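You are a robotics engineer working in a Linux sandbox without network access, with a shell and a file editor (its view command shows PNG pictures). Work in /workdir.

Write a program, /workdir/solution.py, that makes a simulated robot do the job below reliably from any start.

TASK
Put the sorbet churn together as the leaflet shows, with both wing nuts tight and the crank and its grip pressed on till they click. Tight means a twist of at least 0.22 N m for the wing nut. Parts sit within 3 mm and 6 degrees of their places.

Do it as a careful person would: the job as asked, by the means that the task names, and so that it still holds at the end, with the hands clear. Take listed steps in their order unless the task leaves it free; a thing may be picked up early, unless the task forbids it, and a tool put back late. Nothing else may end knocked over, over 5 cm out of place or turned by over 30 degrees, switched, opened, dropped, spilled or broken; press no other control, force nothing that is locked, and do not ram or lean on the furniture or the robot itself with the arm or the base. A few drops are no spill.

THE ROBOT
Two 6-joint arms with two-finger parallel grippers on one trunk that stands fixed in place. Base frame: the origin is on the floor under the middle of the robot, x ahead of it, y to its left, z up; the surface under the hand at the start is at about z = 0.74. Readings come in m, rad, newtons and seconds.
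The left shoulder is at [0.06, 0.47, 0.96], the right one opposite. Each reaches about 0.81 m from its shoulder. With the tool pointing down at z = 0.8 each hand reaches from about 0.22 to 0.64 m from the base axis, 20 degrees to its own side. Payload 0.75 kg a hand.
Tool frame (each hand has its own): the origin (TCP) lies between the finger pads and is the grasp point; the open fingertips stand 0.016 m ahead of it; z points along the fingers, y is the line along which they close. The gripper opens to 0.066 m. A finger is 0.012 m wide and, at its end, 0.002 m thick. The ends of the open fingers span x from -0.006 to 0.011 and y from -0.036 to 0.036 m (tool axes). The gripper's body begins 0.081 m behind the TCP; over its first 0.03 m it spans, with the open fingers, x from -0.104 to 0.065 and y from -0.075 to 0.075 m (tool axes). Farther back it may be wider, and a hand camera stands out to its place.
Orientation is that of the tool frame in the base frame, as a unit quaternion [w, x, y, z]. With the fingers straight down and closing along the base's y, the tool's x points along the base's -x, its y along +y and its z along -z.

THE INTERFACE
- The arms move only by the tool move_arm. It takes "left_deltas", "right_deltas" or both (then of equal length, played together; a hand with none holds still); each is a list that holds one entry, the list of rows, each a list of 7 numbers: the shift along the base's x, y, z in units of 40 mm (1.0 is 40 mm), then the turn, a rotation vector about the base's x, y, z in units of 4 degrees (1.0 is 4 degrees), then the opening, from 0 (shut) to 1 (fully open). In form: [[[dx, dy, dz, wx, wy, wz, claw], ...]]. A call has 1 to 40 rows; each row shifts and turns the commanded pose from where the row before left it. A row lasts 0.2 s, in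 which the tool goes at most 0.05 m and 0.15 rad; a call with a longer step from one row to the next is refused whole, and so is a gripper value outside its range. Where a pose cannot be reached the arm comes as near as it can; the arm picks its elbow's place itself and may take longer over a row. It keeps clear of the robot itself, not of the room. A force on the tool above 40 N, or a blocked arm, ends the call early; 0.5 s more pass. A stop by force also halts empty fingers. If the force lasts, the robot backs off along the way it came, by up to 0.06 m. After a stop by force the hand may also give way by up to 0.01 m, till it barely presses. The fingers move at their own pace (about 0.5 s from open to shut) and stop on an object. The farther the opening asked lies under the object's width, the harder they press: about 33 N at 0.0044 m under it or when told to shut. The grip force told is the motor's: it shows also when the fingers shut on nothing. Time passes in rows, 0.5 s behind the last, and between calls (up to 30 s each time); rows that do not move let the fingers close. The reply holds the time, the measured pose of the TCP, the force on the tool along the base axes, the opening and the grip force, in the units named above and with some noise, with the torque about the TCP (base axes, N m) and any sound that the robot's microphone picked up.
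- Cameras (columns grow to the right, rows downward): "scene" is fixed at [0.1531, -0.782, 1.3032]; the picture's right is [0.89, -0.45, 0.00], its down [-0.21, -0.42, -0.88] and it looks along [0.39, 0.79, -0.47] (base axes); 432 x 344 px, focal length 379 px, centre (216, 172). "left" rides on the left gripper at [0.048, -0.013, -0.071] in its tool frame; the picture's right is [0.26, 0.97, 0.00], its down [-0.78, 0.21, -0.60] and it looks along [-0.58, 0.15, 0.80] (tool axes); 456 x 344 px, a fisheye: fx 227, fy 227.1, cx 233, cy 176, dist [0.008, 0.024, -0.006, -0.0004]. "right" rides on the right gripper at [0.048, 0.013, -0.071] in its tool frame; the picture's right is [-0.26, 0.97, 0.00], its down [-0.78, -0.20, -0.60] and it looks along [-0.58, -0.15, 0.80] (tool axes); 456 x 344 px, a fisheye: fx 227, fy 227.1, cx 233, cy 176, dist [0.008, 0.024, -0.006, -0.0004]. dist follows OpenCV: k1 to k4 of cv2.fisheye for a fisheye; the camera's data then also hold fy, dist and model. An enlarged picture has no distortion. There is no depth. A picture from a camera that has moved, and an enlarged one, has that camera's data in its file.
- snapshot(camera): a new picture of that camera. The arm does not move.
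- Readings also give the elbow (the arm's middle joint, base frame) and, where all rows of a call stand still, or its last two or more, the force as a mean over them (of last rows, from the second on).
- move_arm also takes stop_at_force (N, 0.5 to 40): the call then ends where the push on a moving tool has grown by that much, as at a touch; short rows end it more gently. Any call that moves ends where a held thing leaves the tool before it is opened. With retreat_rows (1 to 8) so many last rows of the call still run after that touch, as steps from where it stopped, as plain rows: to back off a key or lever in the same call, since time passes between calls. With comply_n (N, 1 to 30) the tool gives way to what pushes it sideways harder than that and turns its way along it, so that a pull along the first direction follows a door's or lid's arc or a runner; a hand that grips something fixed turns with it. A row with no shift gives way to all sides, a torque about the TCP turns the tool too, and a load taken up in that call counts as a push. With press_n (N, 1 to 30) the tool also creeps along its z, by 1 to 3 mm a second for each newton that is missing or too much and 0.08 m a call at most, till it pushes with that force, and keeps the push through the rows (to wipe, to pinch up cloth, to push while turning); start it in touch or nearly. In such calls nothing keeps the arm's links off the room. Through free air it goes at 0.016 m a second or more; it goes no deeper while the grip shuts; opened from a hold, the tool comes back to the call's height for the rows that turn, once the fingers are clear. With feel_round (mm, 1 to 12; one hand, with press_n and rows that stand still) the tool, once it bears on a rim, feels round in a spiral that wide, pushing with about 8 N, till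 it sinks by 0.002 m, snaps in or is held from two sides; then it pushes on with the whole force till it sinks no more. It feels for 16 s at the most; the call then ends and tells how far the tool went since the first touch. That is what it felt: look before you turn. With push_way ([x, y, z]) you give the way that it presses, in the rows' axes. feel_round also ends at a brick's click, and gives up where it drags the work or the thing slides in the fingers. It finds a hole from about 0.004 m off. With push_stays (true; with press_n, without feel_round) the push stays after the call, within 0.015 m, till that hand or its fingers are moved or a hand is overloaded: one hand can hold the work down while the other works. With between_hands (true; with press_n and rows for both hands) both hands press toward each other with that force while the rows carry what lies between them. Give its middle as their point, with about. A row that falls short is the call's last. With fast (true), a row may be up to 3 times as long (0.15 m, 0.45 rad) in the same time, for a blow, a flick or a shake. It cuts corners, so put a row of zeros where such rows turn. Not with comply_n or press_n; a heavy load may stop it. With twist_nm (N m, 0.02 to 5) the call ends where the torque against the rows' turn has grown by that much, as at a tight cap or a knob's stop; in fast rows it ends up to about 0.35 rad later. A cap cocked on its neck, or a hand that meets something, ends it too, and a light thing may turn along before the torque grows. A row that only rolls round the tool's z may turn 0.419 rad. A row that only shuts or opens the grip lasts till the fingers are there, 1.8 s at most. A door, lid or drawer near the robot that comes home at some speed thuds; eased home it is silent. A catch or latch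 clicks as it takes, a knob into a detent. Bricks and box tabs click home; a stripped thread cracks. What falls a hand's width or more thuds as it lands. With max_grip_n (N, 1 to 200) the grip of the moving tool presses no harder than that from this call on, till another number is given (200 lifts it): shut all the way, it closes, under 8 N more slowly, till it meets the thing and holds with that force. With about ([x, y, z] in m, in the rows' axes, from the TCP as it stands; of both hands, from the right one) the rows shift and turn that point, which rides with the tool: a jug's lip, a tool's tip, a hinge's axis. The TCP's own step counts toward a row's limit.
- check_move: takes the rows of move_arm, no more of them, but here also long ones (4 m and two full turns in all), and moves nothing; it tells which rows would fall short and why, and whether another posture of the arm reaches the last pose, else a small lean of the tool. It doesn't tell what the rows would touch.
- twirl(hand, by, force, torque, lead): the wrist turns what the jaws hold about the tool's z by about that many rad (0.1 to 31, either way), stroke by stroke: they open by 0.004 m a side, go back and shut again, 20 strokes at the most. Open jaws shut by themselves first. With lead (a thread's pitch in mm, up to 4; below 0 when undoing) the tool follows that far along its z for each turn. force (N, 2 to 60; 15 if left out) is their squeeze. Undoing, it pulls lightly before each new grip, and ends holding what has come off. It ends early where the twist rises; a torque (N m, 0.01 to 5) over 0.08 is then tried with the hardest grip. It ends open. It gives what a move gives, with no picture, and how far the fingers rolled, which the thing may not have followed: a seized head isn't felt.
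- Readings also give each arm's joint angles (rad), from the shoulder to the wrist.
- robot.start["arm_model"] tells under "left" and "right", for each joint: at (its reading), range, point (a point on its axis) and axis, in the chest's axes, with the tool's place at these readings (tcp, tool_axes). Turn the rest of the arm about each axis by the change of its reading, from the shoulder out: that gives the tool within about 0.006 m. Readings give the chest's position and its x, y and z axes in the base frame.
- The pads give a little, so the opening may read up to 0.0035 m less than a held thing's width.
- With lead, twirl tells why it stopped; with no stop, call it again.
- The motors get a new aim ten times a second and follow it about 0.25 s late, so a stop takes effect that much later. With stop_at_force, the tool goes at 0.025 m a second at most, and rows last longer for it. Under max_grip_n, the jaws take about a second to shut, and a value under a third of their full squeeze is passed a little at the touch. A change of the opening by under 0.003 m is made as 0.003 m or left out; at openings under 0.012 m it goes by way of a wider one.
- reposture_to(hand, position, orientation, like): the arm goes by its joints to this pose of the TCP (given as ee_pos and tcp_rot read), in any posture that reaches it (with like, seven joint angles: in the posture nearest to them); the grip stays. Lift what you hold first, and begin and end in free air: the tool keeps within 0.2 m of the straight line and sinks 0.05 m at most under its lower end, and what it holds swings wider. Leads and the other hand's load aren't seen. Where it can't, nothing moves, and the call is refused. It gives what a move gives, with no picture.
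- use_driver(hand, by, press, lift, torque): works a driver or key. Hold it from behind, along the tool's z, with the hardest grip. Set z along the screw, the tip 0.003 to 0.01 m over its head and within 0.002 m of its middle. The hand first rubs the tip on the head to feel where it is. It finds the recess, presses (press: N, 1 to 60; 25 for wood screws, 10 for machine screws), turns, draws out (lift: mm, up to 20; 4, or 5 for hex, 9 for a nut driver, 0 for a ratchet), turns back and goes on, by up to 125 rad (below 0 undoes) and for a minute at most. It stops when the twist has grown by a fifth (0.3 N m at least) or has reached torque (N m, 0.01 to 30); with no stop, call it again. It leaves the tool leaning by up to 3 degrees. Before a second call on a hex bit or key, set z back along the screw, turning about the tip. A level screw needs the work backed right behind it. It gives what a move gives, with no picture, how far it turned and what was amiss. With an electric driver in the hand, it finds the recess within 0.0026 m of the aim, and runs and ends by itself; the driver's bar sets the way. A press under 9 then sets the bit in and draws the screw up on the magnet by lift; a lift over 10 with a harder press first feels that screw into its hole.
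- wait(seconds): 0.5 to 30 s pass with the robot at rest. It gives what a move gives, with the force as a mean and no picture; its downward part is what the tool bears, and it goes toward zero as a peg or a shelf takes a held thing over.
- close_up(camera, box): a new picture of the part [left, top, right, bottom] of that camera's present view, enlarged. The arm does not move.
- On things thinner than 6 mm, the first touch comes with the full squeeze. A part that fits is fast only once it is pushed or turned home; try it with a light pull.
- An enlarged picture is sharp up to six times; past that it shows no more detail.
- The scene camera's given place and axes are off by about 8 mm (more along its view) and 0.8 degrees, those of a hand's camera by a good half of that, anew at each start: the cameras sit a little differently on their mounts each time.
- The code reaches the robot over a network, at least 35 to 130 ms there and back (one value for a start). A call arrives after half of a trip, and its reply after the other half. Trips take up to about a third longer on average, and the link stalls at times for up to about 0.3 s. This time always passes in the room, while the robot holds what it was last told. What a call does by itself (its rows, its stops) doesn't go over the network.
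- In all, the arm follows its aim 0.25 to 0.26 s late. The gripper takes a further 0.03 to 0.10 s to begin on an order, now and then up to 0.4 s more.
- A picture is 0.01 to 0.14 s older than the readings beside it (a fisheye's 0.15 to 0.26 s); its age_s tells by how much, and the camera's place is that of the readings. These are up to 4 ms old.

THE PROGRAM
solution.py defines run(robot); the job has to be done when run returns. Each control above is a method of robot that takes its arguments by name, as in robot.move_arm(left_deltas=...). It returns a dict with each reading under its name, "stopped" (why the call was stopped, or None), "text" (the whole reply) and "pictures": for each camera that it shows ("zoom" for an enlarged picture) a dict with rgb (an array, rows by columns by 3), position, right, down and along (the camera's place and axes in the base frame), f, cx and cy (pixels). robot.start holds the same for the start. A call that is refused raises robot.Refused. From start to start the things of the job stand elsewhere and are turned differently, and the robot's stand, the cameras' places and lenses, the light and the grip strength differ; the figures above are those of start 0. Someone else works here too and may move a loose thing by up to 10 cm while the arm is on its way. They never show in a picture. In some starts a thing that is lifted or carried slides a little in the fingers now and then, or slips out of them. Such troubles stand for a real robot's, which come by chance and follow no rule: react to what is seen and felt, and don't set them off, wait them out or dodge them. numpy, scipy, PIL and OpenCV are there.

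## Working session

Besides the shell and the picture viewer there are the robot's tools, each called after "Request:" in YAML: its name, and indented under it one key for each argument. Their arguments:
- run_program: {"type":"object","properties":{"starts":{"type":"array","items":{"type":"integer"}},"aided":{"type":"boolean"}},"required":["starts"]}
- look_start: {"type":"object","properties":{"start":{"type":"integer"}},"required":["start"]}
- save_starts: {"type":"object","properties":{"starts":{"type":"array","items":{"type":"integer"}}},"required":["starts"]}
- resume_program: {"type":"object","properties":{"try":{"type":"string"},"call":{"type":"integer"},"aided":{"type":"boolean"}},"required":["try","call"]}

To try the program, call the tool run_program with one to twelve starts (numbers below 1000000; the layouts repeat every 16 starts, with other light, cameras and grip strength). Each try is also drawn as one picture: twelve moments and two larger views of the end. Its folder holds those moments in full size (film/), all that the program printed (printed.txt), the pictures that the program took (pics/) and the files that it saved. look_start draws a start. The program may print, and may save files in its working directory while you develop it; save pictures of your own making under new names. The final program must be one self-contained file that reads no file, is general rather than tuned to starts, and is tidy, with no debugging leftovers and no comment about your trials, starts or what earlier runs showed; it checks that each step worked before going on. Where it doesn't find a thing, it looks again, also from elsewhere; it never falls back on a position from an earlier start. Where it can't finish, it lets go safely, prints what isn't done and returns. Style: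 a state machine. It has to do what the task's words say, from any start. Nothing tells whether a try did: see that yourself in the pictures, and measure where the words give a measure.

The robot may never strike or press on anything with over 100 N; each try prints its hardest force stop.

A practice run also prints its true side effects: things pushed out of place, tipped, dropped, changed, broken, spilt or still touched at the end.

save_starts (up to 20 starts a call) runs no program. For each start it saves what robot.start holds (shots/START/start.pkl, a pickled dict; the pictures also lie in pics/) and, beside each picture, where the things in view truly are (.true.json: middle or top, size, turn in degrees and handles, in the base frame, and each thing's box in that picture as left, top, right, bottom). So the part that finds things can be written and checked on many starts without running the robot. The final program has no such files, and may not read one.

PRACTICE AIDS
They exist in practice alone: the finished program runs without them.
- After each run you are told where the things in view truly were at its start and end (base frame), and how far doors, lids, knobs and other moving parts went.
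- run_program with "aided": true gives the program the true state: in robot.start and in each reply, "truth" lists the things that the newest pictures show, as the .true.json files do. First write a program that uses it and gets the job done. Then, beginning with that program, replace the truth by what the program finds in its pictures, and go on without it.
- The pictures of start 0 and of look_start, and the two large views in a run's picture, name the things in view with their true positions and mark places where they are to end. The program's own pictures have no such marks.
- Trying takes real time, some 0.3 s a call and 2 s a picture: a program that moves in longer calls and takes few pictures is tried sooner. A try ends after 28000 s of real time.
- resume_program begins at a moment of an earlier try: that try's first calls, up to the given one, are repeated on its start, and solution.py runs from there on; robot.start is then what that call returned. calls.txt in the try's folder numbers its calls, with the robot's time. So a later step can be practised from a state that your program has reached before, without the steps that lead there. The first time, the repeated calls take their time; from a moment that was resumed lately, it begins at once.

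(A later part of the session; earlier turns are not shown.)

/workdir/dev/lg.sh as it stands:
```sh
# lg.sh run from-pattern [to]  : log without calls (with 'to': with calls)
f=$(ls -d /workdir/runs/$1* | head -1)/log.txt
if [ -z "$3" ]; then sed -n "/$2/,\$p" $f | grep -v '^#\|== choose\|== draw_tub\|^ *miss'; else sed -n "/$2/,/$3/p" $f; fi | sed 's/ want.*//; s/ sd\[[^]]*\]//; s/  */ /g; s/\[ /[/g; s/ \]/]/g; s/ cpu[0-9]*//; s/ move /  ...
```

View /workdir/v/b.png

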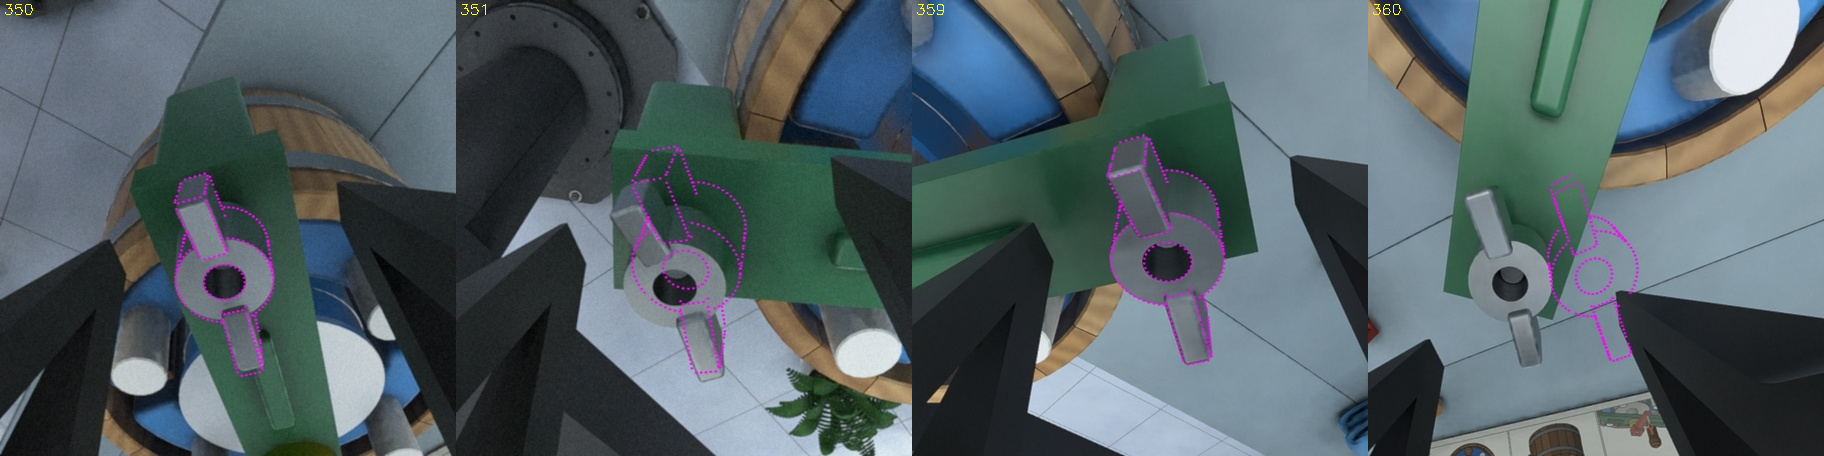

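```bash
cd /workdir && ls runs/040_start0/pics | tail -12; ls runs/040_start0/pics | wc -l; sed -n '836,852p' runs/040_start0/calls.txt | cut -c1-200; grep -A1 "^#83[0-9]\|^#84[0-9]" runs/040_start0/log.txt | grep "miss" | cut -c1-200
```

```text
973_zoom.json
973_zoom.png
976_zoom.json
976_zoom.png
986_zoom.json
986_zoom.png
989_zoom.json
989_zoom.png
996_zoom.json
996_zoom.png
999_zoom.json
999_zoom.png
470
836 962.5 s move_arm
837 964.0 s move_arm
838 967.6 s move_arm
839 968.5 s move_arm
840 969.6 s wait
841 969.7 s close_up
842 971.9 s move_arm
843 972.9 s move_arm
844 973.6 s move_arm
845 974.6 s move_arm
846 980.3 s move_arm
847 981.3 s move_arm
848 982.3 s wait
849 982.4 s close_up
850 984.7 s move_arm
851 988.4 s move_arm
852 989.5 s wait
     miss[ 0.5 -1.1 -1.5 -0.2  0.2  0. ] want[ 0.3 -0.3  1.2] got[ 0.4 -0.4  1.1] lead[ 0.1 -0.4 -0.1]>[ 0.1 -1.1  0.1]
     miss[-0.7  1.5  1.7  0.2  0.  -0.1] want[-0.1  0.1  0.1] got[-0.2 -0.   0.6] lead[ 0.1 -1.1  0.1]>[-0.1 -0.5  0.2]
     miss[ 0.   0.1 -0.8 -0.1  0.3 -0.1] want[ 0.1  0.1 -0.5] got[ 0.2 -0.1 -0.3] lead[-0.1 -0.5  0.2]>[ 0.1  0.2 -0.2]
     miss[ 1.1 -0.5 -1.2 -0.  -0.2  0.1] want[-0.1  0.2  0.3] got[-0.   0.3 -0.1] lead[ 0.1  0.2 -0.2]>[-0.1  1.1  0.2]
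     miss[ 0.3  0.5  1.4 -0.  -0.3  0. ] want[-0.1 -0.   1.3] got[-0.2 -0.1  1.5] lead[-0.1  1.1  0.2]>[-0.1  1.   0.2]
     miss[-1.4 -0.8 -1.8 -0.1  0.4 -0.3] want[-1.8 -0.4 -0.2] got[-1.8 -0.2 -0.8] lead[-0.1  1.   0.2]>[-0.1 -1.1 -0.1]
     miss[-1.  -0.4 -2.2 -0.2  0.3 -0.3] want[-0.  -0.1  0.6] got[-0.  -0.2  0.3] lead[-0.1 -1.1 -0.1]>[-0.1 -1.1  0.1]
```

```bash
cd /workdir && W=180 sh dev/lg.sh 040_start1 "== click #1154" "zzzz" | grep -v "wait" | sed 's/\[.stops so far[^]]*\]//' | awk '!/fit/ || !/q0.[0-2]/ || c++<6' | head -90
```

```text
== click #1154
#1155 t1549 r {'press_n': 7 'push_way': [0 0 -1]} n5 d[0 0 0] p[425.3 -87.6 967.1] F[14.4 14.3 6.4] T0.01 q-1.47 gap25.5 
#1156 t1550 r {'press_n': 13 'push_way': [0 0 -1]} n5 d[0 0 0] p[425.4 -87.3 966.9] F[10.7 9.6 15.1] T0.03 q-1.48 gap25.5 
#1157 t1552 r {'press_n': 18 'push_way': [0 0 -1]} n5 d[0 0 0] p[425.5 -87.4 965.6] F[4.4 4.6 20.3] T0.06 q-1.48 gap25.5 ['heard: snap']
#1158 t1553 r n2 d[0 0 9.3] p[424.2 -88.7 965.5] F[-10.9 -9.8 3.7] T-0.03 q-1.48 gap25.5 
#1159 t1554 r n5 d[-1.1 0.5 -0.2] p[424.5 -87.8 965.4] F[-0.8 -2.6 7.9] T0.12 q-1.35 gap25.5  miss[-0.6 -1.1 0.1 0.3 -0.3 -0.1]
#1160 t1556 r n5 d[-1 -1.3 0] p[423.9 -88.7 965.5] F[9.4 7.5 14.5] T0.11 q-1.22 gap25.5  miss[-0.4 -0.4 0 -0.1 0.3 -0.1]
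#1161 t1558 r n5 d[-0.8 -0.5 -0.1] p[423.8 -89.6 965.4] F[5.5 5.4 11.4] T0.1 q-1.08 gap25.5  miss[-0.7 0.4 0.1 0 0.5 -0]
#1162 t1560 r n5 d[-1.1 0.3 -0] p[423.6 -89.9 965.3] F[10.0 7.2 13.2] T0.11 q-0.94 gap25.5  miss[-0.9 0.6 0.1 0.1 0.2 0.2]
#1163 t1561 r n5 d[-1.3 0.6 0] p[423.4 -90.1 965.3] F[-1.6 -2.6 6.1] T0.04 q-0.81 gap25.5  miss[-1.1 0.8 0 0.1 0.3 0.1]
#1164 t1563 r n5 d[-1.5 0.8 -0.1] p[423.4 -89.9 965.2] F[1.7 1.4 9.5] T0.1 q-0.67 gap25.5  miss[-1.5 0.6 0 0.2 0.2 0.4]
#1165 t1565 r n5 d[-2 0.7 -0.1] p[423.1 -89.6 964.8] F[11.0 7.5 13.9] T0.18 q-0.54 gap25.5  miss[-1.6 0.3 0.4 0 0.2 0.1]
#1166 t1566 r n5 d[-2.5 0.1 0.1] p[422.9 -89.9 964.7] F[15.0 11.9 12.0] T0.14 q-0.41 gap25.5  miss[-1.8 0.8 0.4 -0.1 0.2 0]
#1167 t1568 r n5 d[-1.5 1.7 0.7] p[422.6 -90 964.6] F[10.1 6.4 7.0] T0.08 q-0.26 gap25.5  miss[-2 1 0.2 0.3 0.5 0.3]
#1168 t1570 r n5 d[-2.3 1.3 -1.1] p[422.4 -89.8 964.5] F[0.7 -3.5 1.0] T0.08 q-0.13 gap25.5  miss[-2.1 1 0.2 0.1 0.2 0.2]
#1169 t1570 r n1 d[-3.4 0.3 2.8] p[422.3 -89.7 964.6] F[20.4 17.4 9.5] T0.07 q-0.13 gap25.5  miss[-2 0.9 0.1 0.1 0.2 0.2]
#1170 t1571 r n1 d[-2.1 1 4.6] p[421.8 -89.9 964.7] F[13.4 7.0 1.1] T0.04 q-0.13 gap25.5  miss[-1.6 1.2 0 0.2 0.3 0.4]
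== let_go #1170
#1171 t1572 r n1 d[0 0 0] p[412.4 -88 960.3] F[10.5 7.4 2.3] T0.03 q-0.13 gap42.2 
#1172 t1574 r n6 d[0.5 0.8 57] p[404.9 -82.1 1014.8] F[-6.9 -7.6 -6.1] T-0.01 q-0.13 gap41.5  miss[7.2 -5.7 0.6 -0.2 -0.5 -0.8]
#1173 t1575 r n1 d[0 0 0] p[405 -82.3 1017] F[-7.2 -8.2 -6.2] T-0.01 q-0.13 gap65.6 
== check #1173
 fit376 #1175 whole q0.42 n431 d[0.7 -0.5 0.7 0 0.1 0.3] at[417.7 -95.5 740.9] y-38.4
 fit377 #1176 whole q0.40 n412 d[0.6 -1.7 -5.7 0 0.2 0.5] at[417.6 -96.7 734.4] y-38.3
 fit378 #1176 crank q0.14 n604 d[0.9 -1.1 0.4 -0.3 -1.2 -4.4] at[419.1 -95.1 944.7] y-133.5
 TROUBLE check the crank is not where it was
== recover #1176
#1177 t1580 r n6 d[2.1 1.4 39] p[406.8 -80.7 1059.8] F[-14.9 -15.6 -10.7] T0.02 q-0.13 gap65.6  miss[-1.5 -1.6 12.4 0.7 -0.7 -0.1]
== choose #1177
== choose #1177
== pick grip right cost4.1 lean27/60 [626.4 -386.2]->[372.8 -149.9] #1177
#1178 t1588 r n15 d[168.9 -299.6 -247.6] p[573.6 -378.5 817.8] F[2.1 0.2 4.4] T0.02 q0.76 gap38.8 
 fit379 #1180 grip q0.47 n153 d[0.1 2.2 -0.6 -0.1 0.1 1.7] at[626.4 -384 750] y174.5
#1181 t1591 r n5 d[34.1 -2.1 -16.4] p[602.7 -382.3 795.4] F[-11.4 -2.0 4.8] T-0.06 q0.64 gap38.8  miss[2.3 0.9 4 0 -0.6 0.2]
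#1182 t1592 r n1 d[1.9 1.8 -12.9] p[604.6 -381.9 782.7] F[-9.8 -3.0 4.6] T-0.13 q0.67 gap38.8  miss[0.3 0.4 -0.3 0.1 -0.1 -0]
#1183 t1593 r n1 d[0.2 0.3 -11.2] p[606 -381 772] F[-9.3 -1.3 5.2] T-0.02 q0.68 gap38.8  miss[-1 -0.7 -0.4 -0.1 0.1 -0.3]
#1184 t1594 r n1 d[-3.2 -1 -9.2] p[606.5 -381.3 766.9] F[0.4 -0.3 3.7] T-0.11 q0.71 gap38.8  miss[-1.6 -0.4 -2.4 -0.3 0.3 0.2]
#1185 t1595 r n1 d[-2.1 -0.6 -2.6] p[606.2 -382.7 765.1] F[2.5 0.2 4.3] T-0.04 q0.73 gap38.8  miss[-1.5 1.2 -0.7 0.1 0.6 0.3]
#1186 t1596 r n1 d[0.3 1.3 0.9] p[602.9 -382.5 763.2] F[-7.9 -2.1 2.6] T0.13 q0.71 gap38.8  miss[1.9 1 1.1 0.3 -0.3 0.1]
#1187 t1596 r n1 d[5.4 1 3.7] p[607.3 -381.2 765.5] F[-7.4 -1.3 5.0] T-0.13 q0.71 gap38.8  miss[-2.4 -0.4 -1 -0.1 0.2 0.3]
#1188 t1597 r n1 d[-2.2 -0.3 3.9] p[607.8 -380.8 765.7] F[7.9 2.4 -0.6] T-0.05 q0.70 gap38.8  miss[-2.9 -0.9 -1.1 -0.1 0.3 -0.2]
#1189 t1598 r n1 d[0 0 0] p[607.1 -380.9 764.8] F[7.8 1.4 -0.4] T-0.08 q0.70 gap23.1 
#1190 t1600 r n6 d[3.5 0.8 64.2] p[605.7 -380.8 817.4] F[6.7 2.1 -6.7] T-0.12 q0.59 gap23.1  miss[1.5 0.2 2.3 0 -0.6 0.2]
 fit380 #1192 grip q0.39 n147 d[-0.4 0.8 1.3 -0.2 -1.7 0.1] at[626.5 -382.4 804] y175.7
 fit381 #1192 grip q0.39 n147 d[-0.2 0.7 -0.7 0.4 3.2 0.1] at[626.6 -382.5 804] y178.2
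 fit382 #1192 grip q0.39 n142 d[-0.5 0.8 3.2 -0.8 -6.5 -0] at[626.5 -382.5 804] y170.9
 fit383 #1192 grip q0.39 n150 d[0.4 0.6 -2.7 1.1 7.8 0.2] at[626.9 -382.6 803.9] y-177.9
 fit384 #1192 grip q0.40 n140 d[-0.5 0.8 5.2 -1.5 -11.2 -0.2] at[626.3 -382.4 804] y169.8
 fit385 #1192 grip q0.38 n153 d[1.4 0.4 -4.7 1.8 11.9 0.6] at[627.4 -382.7 803.8] y-172.4
 fit386 #1192 grip q0.40 n147 d[-0.3 0.9 7.2 -1.9 -16.1 -0] at[626.2 -382.3 804.1] y162.6
 fit387 #1192 grip q0.39 n153 d[2.1 0.4 -6.5 2.2 16.9 0.6] at[627.3 -382.6 803.9] y-150.4
 fit388 #1192 grip q0.23 n121 d[-2.3 0.1 0.3 -2 -6.9 -1.4] at[623.8 -383 795.3] y173.6
 fit389 #1192 grip q0.37 n157 d[3.2 0.1 -8.4 3 21.3 0.7] at[627.6 -382.7 803.8] y-96.6
 fit390 #1192 grip q0.17 n96 d[0.4 0.4 -0.2 -2 -5.1 -3.6] at[625.8 -382.6 792.9] y170.7
 fit391 #1192 grip q0.32 n134 d[4.5 3.6 -4.5 -0.3 18.2 5.3] at[627.9 -379.1 809.4] y-18.4
 fit392 #1192 grip q0.15 n92 d[1.5 -0.5 0.9 -0.2 2.3 -1.8] at[626.1 -383.3 792.2] y170.6
 fit393 #1192 grip q0.27 n148 d[4.6 1.8 -2.1 1.1 17.7 3.2] at[626.8 -380.7 813.4] y-10.3
 fit394 #1192 grip q0.18 n101 d[1 -0.8 2.5 -0.9 -1.6 -2.5] at[624.7 -383.6 792] y169.9
== insert #1192
#1193 t1607 r n22 d[-219.2 230.7 203] p[397.1 -150 1035.7] F[-11.6 -5.0 -2.4] T-0.24 q1.12 gap23.1 
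 fit395 #1195 whole q0.44 n160 d[0.3 -2.8 0.2 -0.2 0 0.4] at[417.3 -97.8 740.4] y-38.3
 fit396 #1196 whole q0.30 n437 d[-1.5 1.5 -5.4 0.3 0.7 0.5] at[415.5 -93.6 734.8] y-38.2
 fit397 #1196 grip q0.47 n182 d[-2.7 1.9 2.1 1.2 0.6 2] at[378.3 -148.1 1002.9] y143.8
#1197 t1610 r n1 d[-6.6 -4.4 -1.5] p[390.9 -150.6 1027.4] F[16.8 7.3 -0.8] T0.15 q1.09 gap23.1  miss[1.1 -1.7 -4.1 -0.4 0.1 -0.6]
#1198 t1611 r n1 d[1.3 -1.7 -4.3] p[391.6 -153.3 1023.3] F[17.8 7.0 -1.3] T0.2 q1.09 gap23.1  miss[0.6 1 -0.2 0.3 0.2 0.2]
 fit399 #1200 whole q0.42 n172 d[0.1 -2.4 0.3 0 0.3 0.3] at[417.1 -97.4 740.4] y-38.4
 fit400 #1201 whole q0.31 n389 d[-1.5 2.6 -4.6 0.2 0.8 0.6] at[415.5 -92.4 735.6] y-38.2
 fit401 #1201 grip q0.51 n196 d[-0.6 0.8 -0.1 -0.4 -0.1 1.9] at[372.1 -150.4 990.7] y142.8
#1202 t1614 r n1 d[1.3 -0.1 -4.8] p[392.4 -154.8 1016] F[17.4 6.6 -1.9] T0.25 q1.07 gap23.1  miss[0.4 1.1 2.1 0.5 0.1 -0.2]
#1203 t1615 r n1 d[1.4 1.4 3.7] p[392.4 -153.6 1018] F[3.0 0.9 -5.5] T0.18 q1.07 gap23.1  miss[0.5 -0.2 0.2 -0.1 -0.2 -0.1]
#1204 t1616 r n1 d[0.4 -0.5 -0.2] p[393.1 -153.4 1018.5] F[9.7 3.3 -2.9] T0.32 q1.07 gap23.1  miss[-0.2 -0.5 -0.3 -0.4 -0.1 0.2]
#1205 t1617 r n1 d[-1 -0.6 -0.8] p[393.1 -154 1017.7] F[11.2 3.9 -3.3] T0.13 q1.07 gap23.1  miss[-0.2 0.2 0.5 0.1 0 0.1]
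 fit403 #1207 whole q0.41 n186 d[1.5 -2.7 0.8 -0.4 -0.4 0.3] at[418.5 -97.7 741] y-38.5
 fit404 #1208 whole q0.30 n382 d[-0.3 2.5 -4.2 0.2 0.3 0.6] at[416.8 -92.5 735.9] y-38.1
 fit405 #1208 grip q0.51 n198 d[1.2 -0.9 -0.4 0.7 0.5 2.7] at[374.5 -151.1 984.8] y143.4
#1209 t1620 r n1 d[-2.1 0.7 -0.4] p[392.2 -154.2 1019.5] F[16.9 7.0 -1.8] T0.27 q1.09 gap23.1  miss[-0.6 1 -0.7 0.1 -0.1 -0.5]
#1210 t1621 r n1 d[-0.5 0.9 -0.8] p[392.4 -153.7 1018.3] F[15.8 5.4 -1.6] T0.3 q1.09 gap23.1  miss[-0.7 0.4 0.5 0.1 0.1 0.1]
#1211 t1622 r n1 d[-1.2 0.1 0.7] p[391.4 -152.9 1018.6] F[18.1 6.2 -1.0] T0.33 q1.09 gap23.1  miss[0.4 -0.4 0.2 0.2 0.1 0.2]
#1212 t1622 r n1 d[2 -0.2 -12.8] p[389.9 -153.1 1016.5] F[4.5 0.5 2.6] T0.27 q1.08 gap23.1  miss[1.9 -0.1 -0.8 0 0 -0]
#1213 t1623 r n1 d[2.3 -0.3 -10.2] p[391.4 -152.3 1008.3] F[1.7 0.3 4.3] T0.2 q1.06 gap23.1  miss[0.6 -1 -0.7 -0.3 0.2 -0]
#1214 t1624 r n1 d[0.6 -1.1 -7.9] p[392.8 -154.5 999.2] F[0.2 1.4 3.8] T0.06 q1.05 gap23.1  miss[-0.7 1.2 1.1 0.1 -0.3 -0.1]
== click #1214
#1215 t1626 r {'press_n': 7 'push_way': [0 0 -1]} n5 d[0 0 0] p[392.9 -154.3 984.4] F[1.0 0.4 3.7] T0.24 q1.02 gap23.1 
#1216 t1627 r {'press_n': 13 'push_way': [0 0 -1]} n5 d[0 0 0] p[393.1 -154 957.2] F[1.5 0.6 3.6] T0.19 q0.95 gap23.1 
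== let_go #1216
#1217 t1628 r n1 d[0 0 0] p[392.4 -154.6 953.5] F[1.3 1.6 1.5] T0.12 q0.95 gap39.1 
#1218 t1630 r n6 d[-0.7 0.6 72.6] p[392.9 -154.3 1013] F[1.0 0.3 -7.2] T-0.18 q1.08 gap39.1  miss[-1.7 -0.2 -3.1 0 0.6 0.2]
#1219 t1631 r n1 d[0 0 0] p[392.9 -154.4 1015.1] F[1.7 1.2 -6.2] T-0.11 q1.08 gap66.0 
== check #1219
```

```bash
cd /workdir && W=170 sh dev/lg.sh 040_start10 "== pick dasher" "== recover #69[0-9]" | grep -v "wait\|max_grip" | sed 's/\[.stops so far[^]]*\]//' | awk '!/fit.*dasher/ || c++%3==0' | sed -n '8,100p'
```

```text
#609 t768 l n1 d[-4.2 4.4 -14.4] p[441.9 236.3 764.8] F[2.6 -1.7 3.7] T0.04 q0.58 gap28.9  miss[0 0.5 -0.6 0.4 0.3 0.2]
#610 t769 l n1 d[3.3 -1.4 -5.5] p[440.4 239.1 756.5] F[-12.8 8.4 8.7] T0.01 q0.59 gap28.5  miss[1.5 -2.3 0.7 -0.5 -0.1 -0.4]
#611 t769 l n1 d[1 -3.1 0.7] p[441.1 237.9 756.7] F[-10.4 7.3 4.7] T-0.07 q0.58 gap28.5  miss[0.8 -1.1 0.5 -0.3 -0.1 0.4]
#612 t770 l n1 d[1.6 -0.5 1.4] p[443.9 234.8 757] F[-7.8 5.2 4.1] T-0.08 q0.59 gap28.9  miss[-2 2 0.2 0.2 0 -0.4]
#613 t771 l n1 d[-0.8 2.2 8.9] p[442.7 235.4 757.5] F[12.2 -7.6 -7.0] T0.09 q0.58 gap28.9  miss[-0.8 1.4 -0.3 0.4 0.1 -0.1]
#614 t772 l n1 d[-2.2 2.1 -0.5] p[441.4 238.3 757.7] F[11.0 -6.8 -7.8] T0.03 q0.58 gap28.9  miss[0.5 -1.5 -0.5 -0.2 0.2 0.3]
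#615 t773 l n1 d[0 0 0] p[440.9 238.7 757.8] F[11.4 -6.8 -1.7] T0.07 q0.59 gap13.3 
#616 t776 l n14 d[0.4 -2 190.1] p[442.9 235.9 940.2] F[0.6 -0.6 -8.0] T-0.01 q0.58 gap12.9  miss[-1.9 2.2 4.9 -0.2 -0.7 -0.3]
 fit222 #624 dasher q0.10 n304 d[10.1 -3.3 0.1 -1.3 -2.7 -1.4] at[437.4 235.2 766.5] y90.9
 fit225 #624 dasher q0.25 n435 d[-6.3 2.8 -4.6 -0.2 2.8 4.2] at[479.1 244.2 766.7] y96.6
 fit228 #624 dasher q0.08 n390 d[-2.2 -6.3 0.6 -3.1 0.4 -2.1] at[382.3 230.1 776.5] y90.3
 fit231 #624 dasher q0.23 n121 d[-8.8 -4.2 -5.7 -0.4 3.8 -0.8] at[517.1 239.1 782.3] y91.6
 fit234 #624 dasher q0.06 n327 d[-0.6 -5.9 -0.3 -3 0 -0.9] at[345.1 228.5 795.9] y91.5
== insert #624
#625 t792 r n14 d[163.9 302.6 -47.8] p[366.2 -374.1 1101.2] F[0.4 -1.7 4.5] T0.29 q-0.13 gap65.9 
#626 t796 l n19 d[-61.9 -319.2 123.6] p[385.1 -85.1 1077.4] F[1.8 -1.6 4.2] T-0.08 q-0.45 gap12.9 
 fit237 #634 dasher q0.34 n224 d[1.7 -24.3 -5.5 -8.4 -0.7 0.4] at[380.1 -104.9 887] y32.4
 fit240 #634 dasher q0.48 n353 d[5.3 -17.8 2.8 -5.8 -1.5 0.5] at[405 -153.9 900.3] y31.9
 fit243 #634 dasher q0.30 n175 d[4.7 -37 -15 -13.4 -2.4 2.1] at[367.5 -76.7 887.3] y33.8
 fit246 #634 dasher q0.25 n438 d[2.8 1.6 -0.3 1.2 -4.6 -5.6] at[417.5 -173.2 914.2] y25.1
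 fit249 #634 dasher q0.18 n184 d[4.7 7.1 3.2 2.8 -1.2 -1.8] at[353.5 4.6 926.3] y28.2
#635 t810 l n6 d[-9.6 5.8 34.3] p[378.6 -84 1091.5] F[7.9 -17.1 -1.3] T0.14 q0.57 gap12.9 
 fit252 #643 dasher q0.24 n388 d[-1.1 -6.4 -2.9 -3.1 -0.3 0.1] at[377.2 -81.2 910.1] y48.0
 fit255 #643 dasher q0.29 n296 d[4.8 -9.3 2.3 -4.4 -0.1 6.2] at[418.6 -133.1 919.9] y53.3
 fit258 #643 dasher q0.22 n334 d[2.5 -15.3 -4.8 -5.7 -1.3 1] at[354.6 -54.2 918.5] y48.5
 fit261 #643 dasher q0.17 n373 d[1.6 -0.4 0 -0.1 -1.8 -1.7] at[439.9 -158.8 934.6] y44.3
 fit264 #643 dasher q0.18 n238 d[0.2 -3.9 -2.4 -2.1 -0.7 1.1] at[328.3 -10.5 942.5] y47.4
#644 t824 l n11 d[13.3 0.2 -10.9] p[387.8 -79.7 1093.1] F[-14.5 17.5 -8.6] T0.15 q-0.68 gap12.9 
 fit265 #646 whole q0.56 n373 d[-0.6 1.4 4.8 0.6 0.4 0.2] at[384.5 -88.5 744.1] y138.3
 fit266 #648 whole q0.63 n122 d[-0.1 -1 0.2 -0.2 0 0] at[385 -90.9 739.5] y138.1
#649 t828 l n1 d[-3.4 -3.4 -10.8] p[387.5 -81.8 1089.6] F[1.4 -1.9 3.8] T-0.1 q-0.71 gap12.9  miss[-0.4 -0.2 -3.1 0 0.1 0]
#650 t829 l n1 d[-1 0.7 1.9] p[387.1 -82.3 1085.4] F[3.5 -4.5 2.7] T-0.04 q-0.72 gap12.9  miss[0 0.3 1 -0.1 -0.2 -0]
 fit268 #651 whole q0.56 n387 d[-0.7 1.3 5 0.7 0.4 0.3] at[384.4 -88.6 744.4] y138.4
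 fit269 #653 whole q0.61 n131 d[-0.8 -0.9 0.7 -0.3 0.2 0] at[384.2 -90.8 740] y138.2
#654 t832 l n1 d[-1.5 2.3 9.8] p[386 -82.7 1080.6] F[15.8 -20.0 5.0] T-0.1 q-0.73 gap12.9  miss[0.6 0.5 1.4 0 0.1 0.3]
#655 t832 l n1 d[3.2 2 5.3] p[385.7 -81.4 1081.6] F[-0.2 -1.1 -8.5] T0.09 q-0.72 gap12.9  miss[0.9 -0.8 0.4 -0.3 0 0]
#656 t833 l n1 d[2.4 -2.6 -5] p[387.5 -82.4 1086.8] F[1.1 0.9 -1.9] T-0.09 q-0.73 gap12.9  miss[-0.9 0.2 -4.7 0.6 0.2 0.1]
#657 t834 l n1 d[-4.2 -1 -14.2] p[386.6 -82.1 1079.9] F[8.4 -9.5 4.2] T-0.05 q-0.72 gap12.9  miss[0 -0.1 2.1 0 -0.1 -0.2]
#658 t835 l n1 d[1.8 -0.2 0.8] p[385.2 -82.3 1079.3] F[0.0 1.1 -2.9] T0.12 q-0.72 gap12.9  miss[1.4 0.1 2.7 -0.2 0 -0.1]
#659 t836 l n2 d[4.3 2.9 -20.8] p[390.6 -79.3 1058.3] F[8.6 -10.1 3.8] T-0.1 q-0.78 gap12.9  miss[-3.7 -2.6 0.6 0 -0.4 -0.2]
#660 t837 l n2 d[-6.9 -4 -15.2] p[385.3 -84.2 1055.4] F[7.9 -8.6 8.8] T0.09 q-0.81 gap13.3  miss[1.7 2.5 -13.5 1.3 1.2 0.4]
#661 t838 l n1 d[6.8 1.5 -21.7] p[383.5 -86.6 1048.9] F[0.7 -2.1 13.3] T-0.09 q-0.81 gap14.8  miss[3.5 4.7 1.8 0.2 0.7 1.4]
#662 t855 l {'press_n': 10 'push_way': [0 0 -1] 'feel_round': 4} n5 d[0 0 0] p[384.3 -86.1 1045.7] F[4.5 -8.3 12.1] T-0.04 q-0.84 gap14.8 ['the left tool went since the f
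#663 t856 l n2 d[0 0 6] p[383 -84.1 1045.5] F[-8.0 7.1 2.6] T-0.05 q-0.83 gap14.8 
 TROUBLE insert the dasher does not go in
== recover #663
#664 t858 l n7 d[-0.1 -1.3 72.3] p[392.9 -77.6 1099.8] F[-14.9 19.2 -10.5] T0.06 q-0.64 gap13.3  miss[-10.6 -7.3 18 -1.8 -2.5 -2.4]
 fit271 #666 dasher q0.27 n288 d[-0.9 6.6 4 2.5 0.3 3.2] at[384.7 -70.4 917.4] y21.5
 fit274 #666 dasher q0.20 n364 d[-1.3 2.2 4.4 0.8 0.6 0.6] at[387.8 -105.1 919.1] y18.7
 fit277 #666 dasher q0.22 n493 d[0.4 -5.2 1.8 -1.9 -0.4 1.3] at[381.1 -37.3 923.1] y19.2
 fit280 #666 dasher q0.08 n317 d[-3.7 -1.7 2.4 -0.7 2.8 2.7] at[390.5 -153 929] y19.9
 fit283 #666 dasher q0.23 n352 d[-1.3 1.4 4 0.6 1.4 -1.2] at[375.1 10.6 944.7] y15.4
== insert #666
#667 t863 l n10 d[-22.1 -6.6 10.7] p[373.1 -89.7 1096.1] F[10.4 -24.3 5.6] T0.08 q0.50 gap13.3 
 fit286 #668 whole q0.56 n376 d[-0.5 0.8 5.1 0.7 0.4 0.2] at[384.6 -89.1 744.5] y138.4
 fit287 #670 whole q0.62 n21 d[0.5 -0.2 0.2 0 0 0] at[385.5 -90 739.6] y138.2
 fit288 #670 dasher q0.45 n636 d[-1.3 1.4 0.8 -0.3 -0.5 -0.1] at[383.7 -93.2 915.4] y62.6
#671 t866 l n2 d[10.6 -0.7 -35.4] p[382 -86.6 1080.6] F[-2.6 4.6 -0.2] T-0.08 q0.50 gap13.3  miss[-2.9 -1.5 1.2 0 -0.1 -0.6]
#672 t866 l n1 d[-6.3 -3 6.7] p[378.6 -89.2 1077.6] F[6.0 -11.8 4.9] T0.11 q0.49 gap13.3  miss[0.4 1.1 4.2 -0.2 -0.2 0.1]
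#673 t867 l n1 d[2.3 4.3 19.5] p[378.3 -88.5 1086.8] F[3.4 -7.9 -1.5] T0.09 q0.48 gap13.3  miss[0.8 0.3 -5 -0.1 0.1 0.2]
#674 t868 l n1 d[0.7 1.5 -2.5] p[378.9 -88.5 1083.6] F[11.1 -25.6 5.1] T0.08 q0.50 gap13.3  miss[0.1 0.4 -1.8 0.3 0.1 -0.2]
 fit289 #675 whole q0.55 n401 d[-0.5 0.6 5.3 0.7 0.4 0.1] at[384.6 -89.3 744.6] y138.2
 fit290 #677 whole q0.52 n38 d[0.2 -0.1 0.8 -0.1 0 0.1] at[385.2 -90 740.1] y138.2
#678 t871 l n1 d[0.3 -0.4 -11.5] p[379.5 -87.1 1077.6] F[8.4 -19.7 5.4] T0.06 q0.50 gap13.3  miss[-0.3 -0.6 -0.7 0.1 -0.1 -0.2]
#679 t872 l n2 d[-2.5 -0.9 -18.8] p[379.3 -85.2 1054.3] F[10.1 -23.0 3.3] T0.09 q0.53 gap13.3  miss[-0.3 -2.4 -0.5 -0.2 0.1 0.1]
#680 t873 l n2 d[0.7 -4.8 -38.7] p[377.7 -90.5 1050.5] F[1.8 -5.9 12.5] T0.13 q0.55 gap13.3  miss[1.1 3 -13.7 0.7 2 1.1]
#681 t876 l {'press_n': 10 'push_way': [0 0 -1] 'feel_round': 4} n5 d[0 0 0] p[376.9 -91.9 1047.2] F[3.3 -8.2 4.0] T0.15 q0.55 gap14.1 ['the left tool went since the firs
 TROUBLE insert the dasher does not go in
== recover #681
#682 t878 l n7 d[1 -1.6 69] p[376.8 -92.7 1115.1] F[-9.1 21.0 -10.7] T-0.06 q0.42 gap13.3  miss[0.7 0.5 -1.8 0.2 -0.9 -0]
== insert #684
#685 t880 l n1 d[0.9 8.7 -5.4] p[382.4 -87.8 1094.7] F[9.8 -23.7 4.7] T0.01 q0.56 gap13.3 
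 fit293 #686 whole q0.57 n377 d[-0.4 0.6 5.2 0.6 0.4 0.1] at[384.6 -89.3 744.5] y138.3
 fit294 #688 whole q0.00 n0 d[0 0 0 0 0 0] at[385.1 -89.9 739.3] y138.1
 fit295 #688 dasher q0.45 n339 d[-4.4 7.3 -1.9 1.8 1.8 0.3] at[383.9 -83.1 913.2] y63.3
#689 t882 l n1 d[-3.7 -2.7 -13.5] p[379.2 -90.5 1081.8] F[10.8 -23.0 2.6] T0.1 q0.62 gap13.3  miss[-1.2 0.6 0.4 -0.2 -0.2 0.1]
 fit296 #690 whole q0.56 n400 d[-0.3 0.6 5.2 0.7 0.3 0.2] at[384.8 -89.3 744.6] y138.3
 fit297 #692 whole q0.38 n18 d[-0.1 -0.9 0.7 0 0 -0.2] at[384.9 -90.8 740] y137.9
#693 t885 l n1 d[-1.5 0.9 -7.9] p[377.1 -88.8 1074.3] F[9.4 -22.5 4.2] T0.11 q0.66 gap13.3  miss[0.3 -0.4 -0.2 0 0.2 -0.4]
#694 t885 l n1 d[3.8 0 1.1] p[378 -88.1 1072.9] F[0.3 -2.6 -5.5] T0.06 q0.64 gap13.3  miss[-0.5 -1.1 1.3 -0.2 -0.2 -0.1]
#695 t886 l n1 d[-2.9 -2.8 -0.2] p[377.5 -90.1 1074.8] F[5.0 -11.0 -0.2] T0.12 q0.64 gap13.3  miss[-0.1 0.9 -0.6 0.3 0.1 0.2]
#696 t887 l n1 d[0.1 1.3 -2.9] p[377.2 -89.3 1073.3] F[6.6 -13.4 -1.1] T-0.08 q0.65 gap13.3  miss[0.2 0.1 0.9 0.1 0 0]
 fit299 #697 whole q0.57 n413 d[-0.5 0.5 5.2 0.6 0.4 0.2] at[384.6 -89.4 744.5] y138.3
 fit300 #699 whole q0.52 n37 d[0.5 -0.4 0 -0.1 0.2 -0] at[385.5 -90.3 739.3] y138.1
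#700 t890 l n1 d[4.9 -0.4 3.8] p[379.2 -87.9 1078.2] F[-3.4 6.9 -7.1] T0.13 q0.64 gap13.3  miss[-1.1 -0.8 -2.8 0.3 0.2 -0.3]
#701 t890 l n1 d[-3.6 -2.8 -13] p[377.7 -89.8 1078] F[3.3 -8.2 4.5] T0.12 q0.65 gap13.3  miss[0.3 1.1 -2.6 0.7 0.2 0.1]
#702 t891 l n1 d[2.7 2.2 -0.1] p[377.2 -88.8 1076.7] F[-4.7 10.7 -4.6] T-0.07 q0.64 gap13.3  miss[0.9 0.1 -1.3 0.1 0 0.1]
#703 t892 l n1 d[1 -0.2 -1.3] p[379.1 -87.6 1076.6] F[-1.6 0.9 1.1] T0.14 q0.64 gap13.3  miss[-1 -1.1 -1.2 0 0 -0.1]
#704 t893 l n1 d[-3.5 -2.6 -0.7] p[376.4 -89.3 1076.4] F[-2.8 8.4 -2.6] T-0.03 q0.65 gap13.3  miss[1.7 0.6 -1 0.1 0 -0]
#705 t894 l n2 d[2.8 2.9 -27] p[377.2 -87.5 1050.7] F[0.0 2.5 0.2] T-0.06 q0.70 gap13.3  miss[0.7 -1.1 1.5 -0.2 -0.1 -0.1]
#706 t895 l n1 d[0.4 -0.8 -15.6] p[377.3 -88.1 1039] F[0.8 -3.4 4.4] T0.13 q0.72 gap13.3  miss[0.5 -0.4 -3.8 0 0 0.2]
#707 t896 l n1 d[-0.9 -1.1 -3.9] p[377.9 -88.6 1034.6] F[0.4 -1.3 4.3] T0.15 q0.73 gap13.3  miss[-0.2 0.1 0.6 0 0.1 0.2]
#708 t897 l n5 d[-1 0.9 -39.7] p[378 -86.8 995.9] F[0.7 -2.2 4.8] T0.15 q0.85 gap13.3  miss[-0.7 -1.6 -1 0.2 0.2 -0]
```

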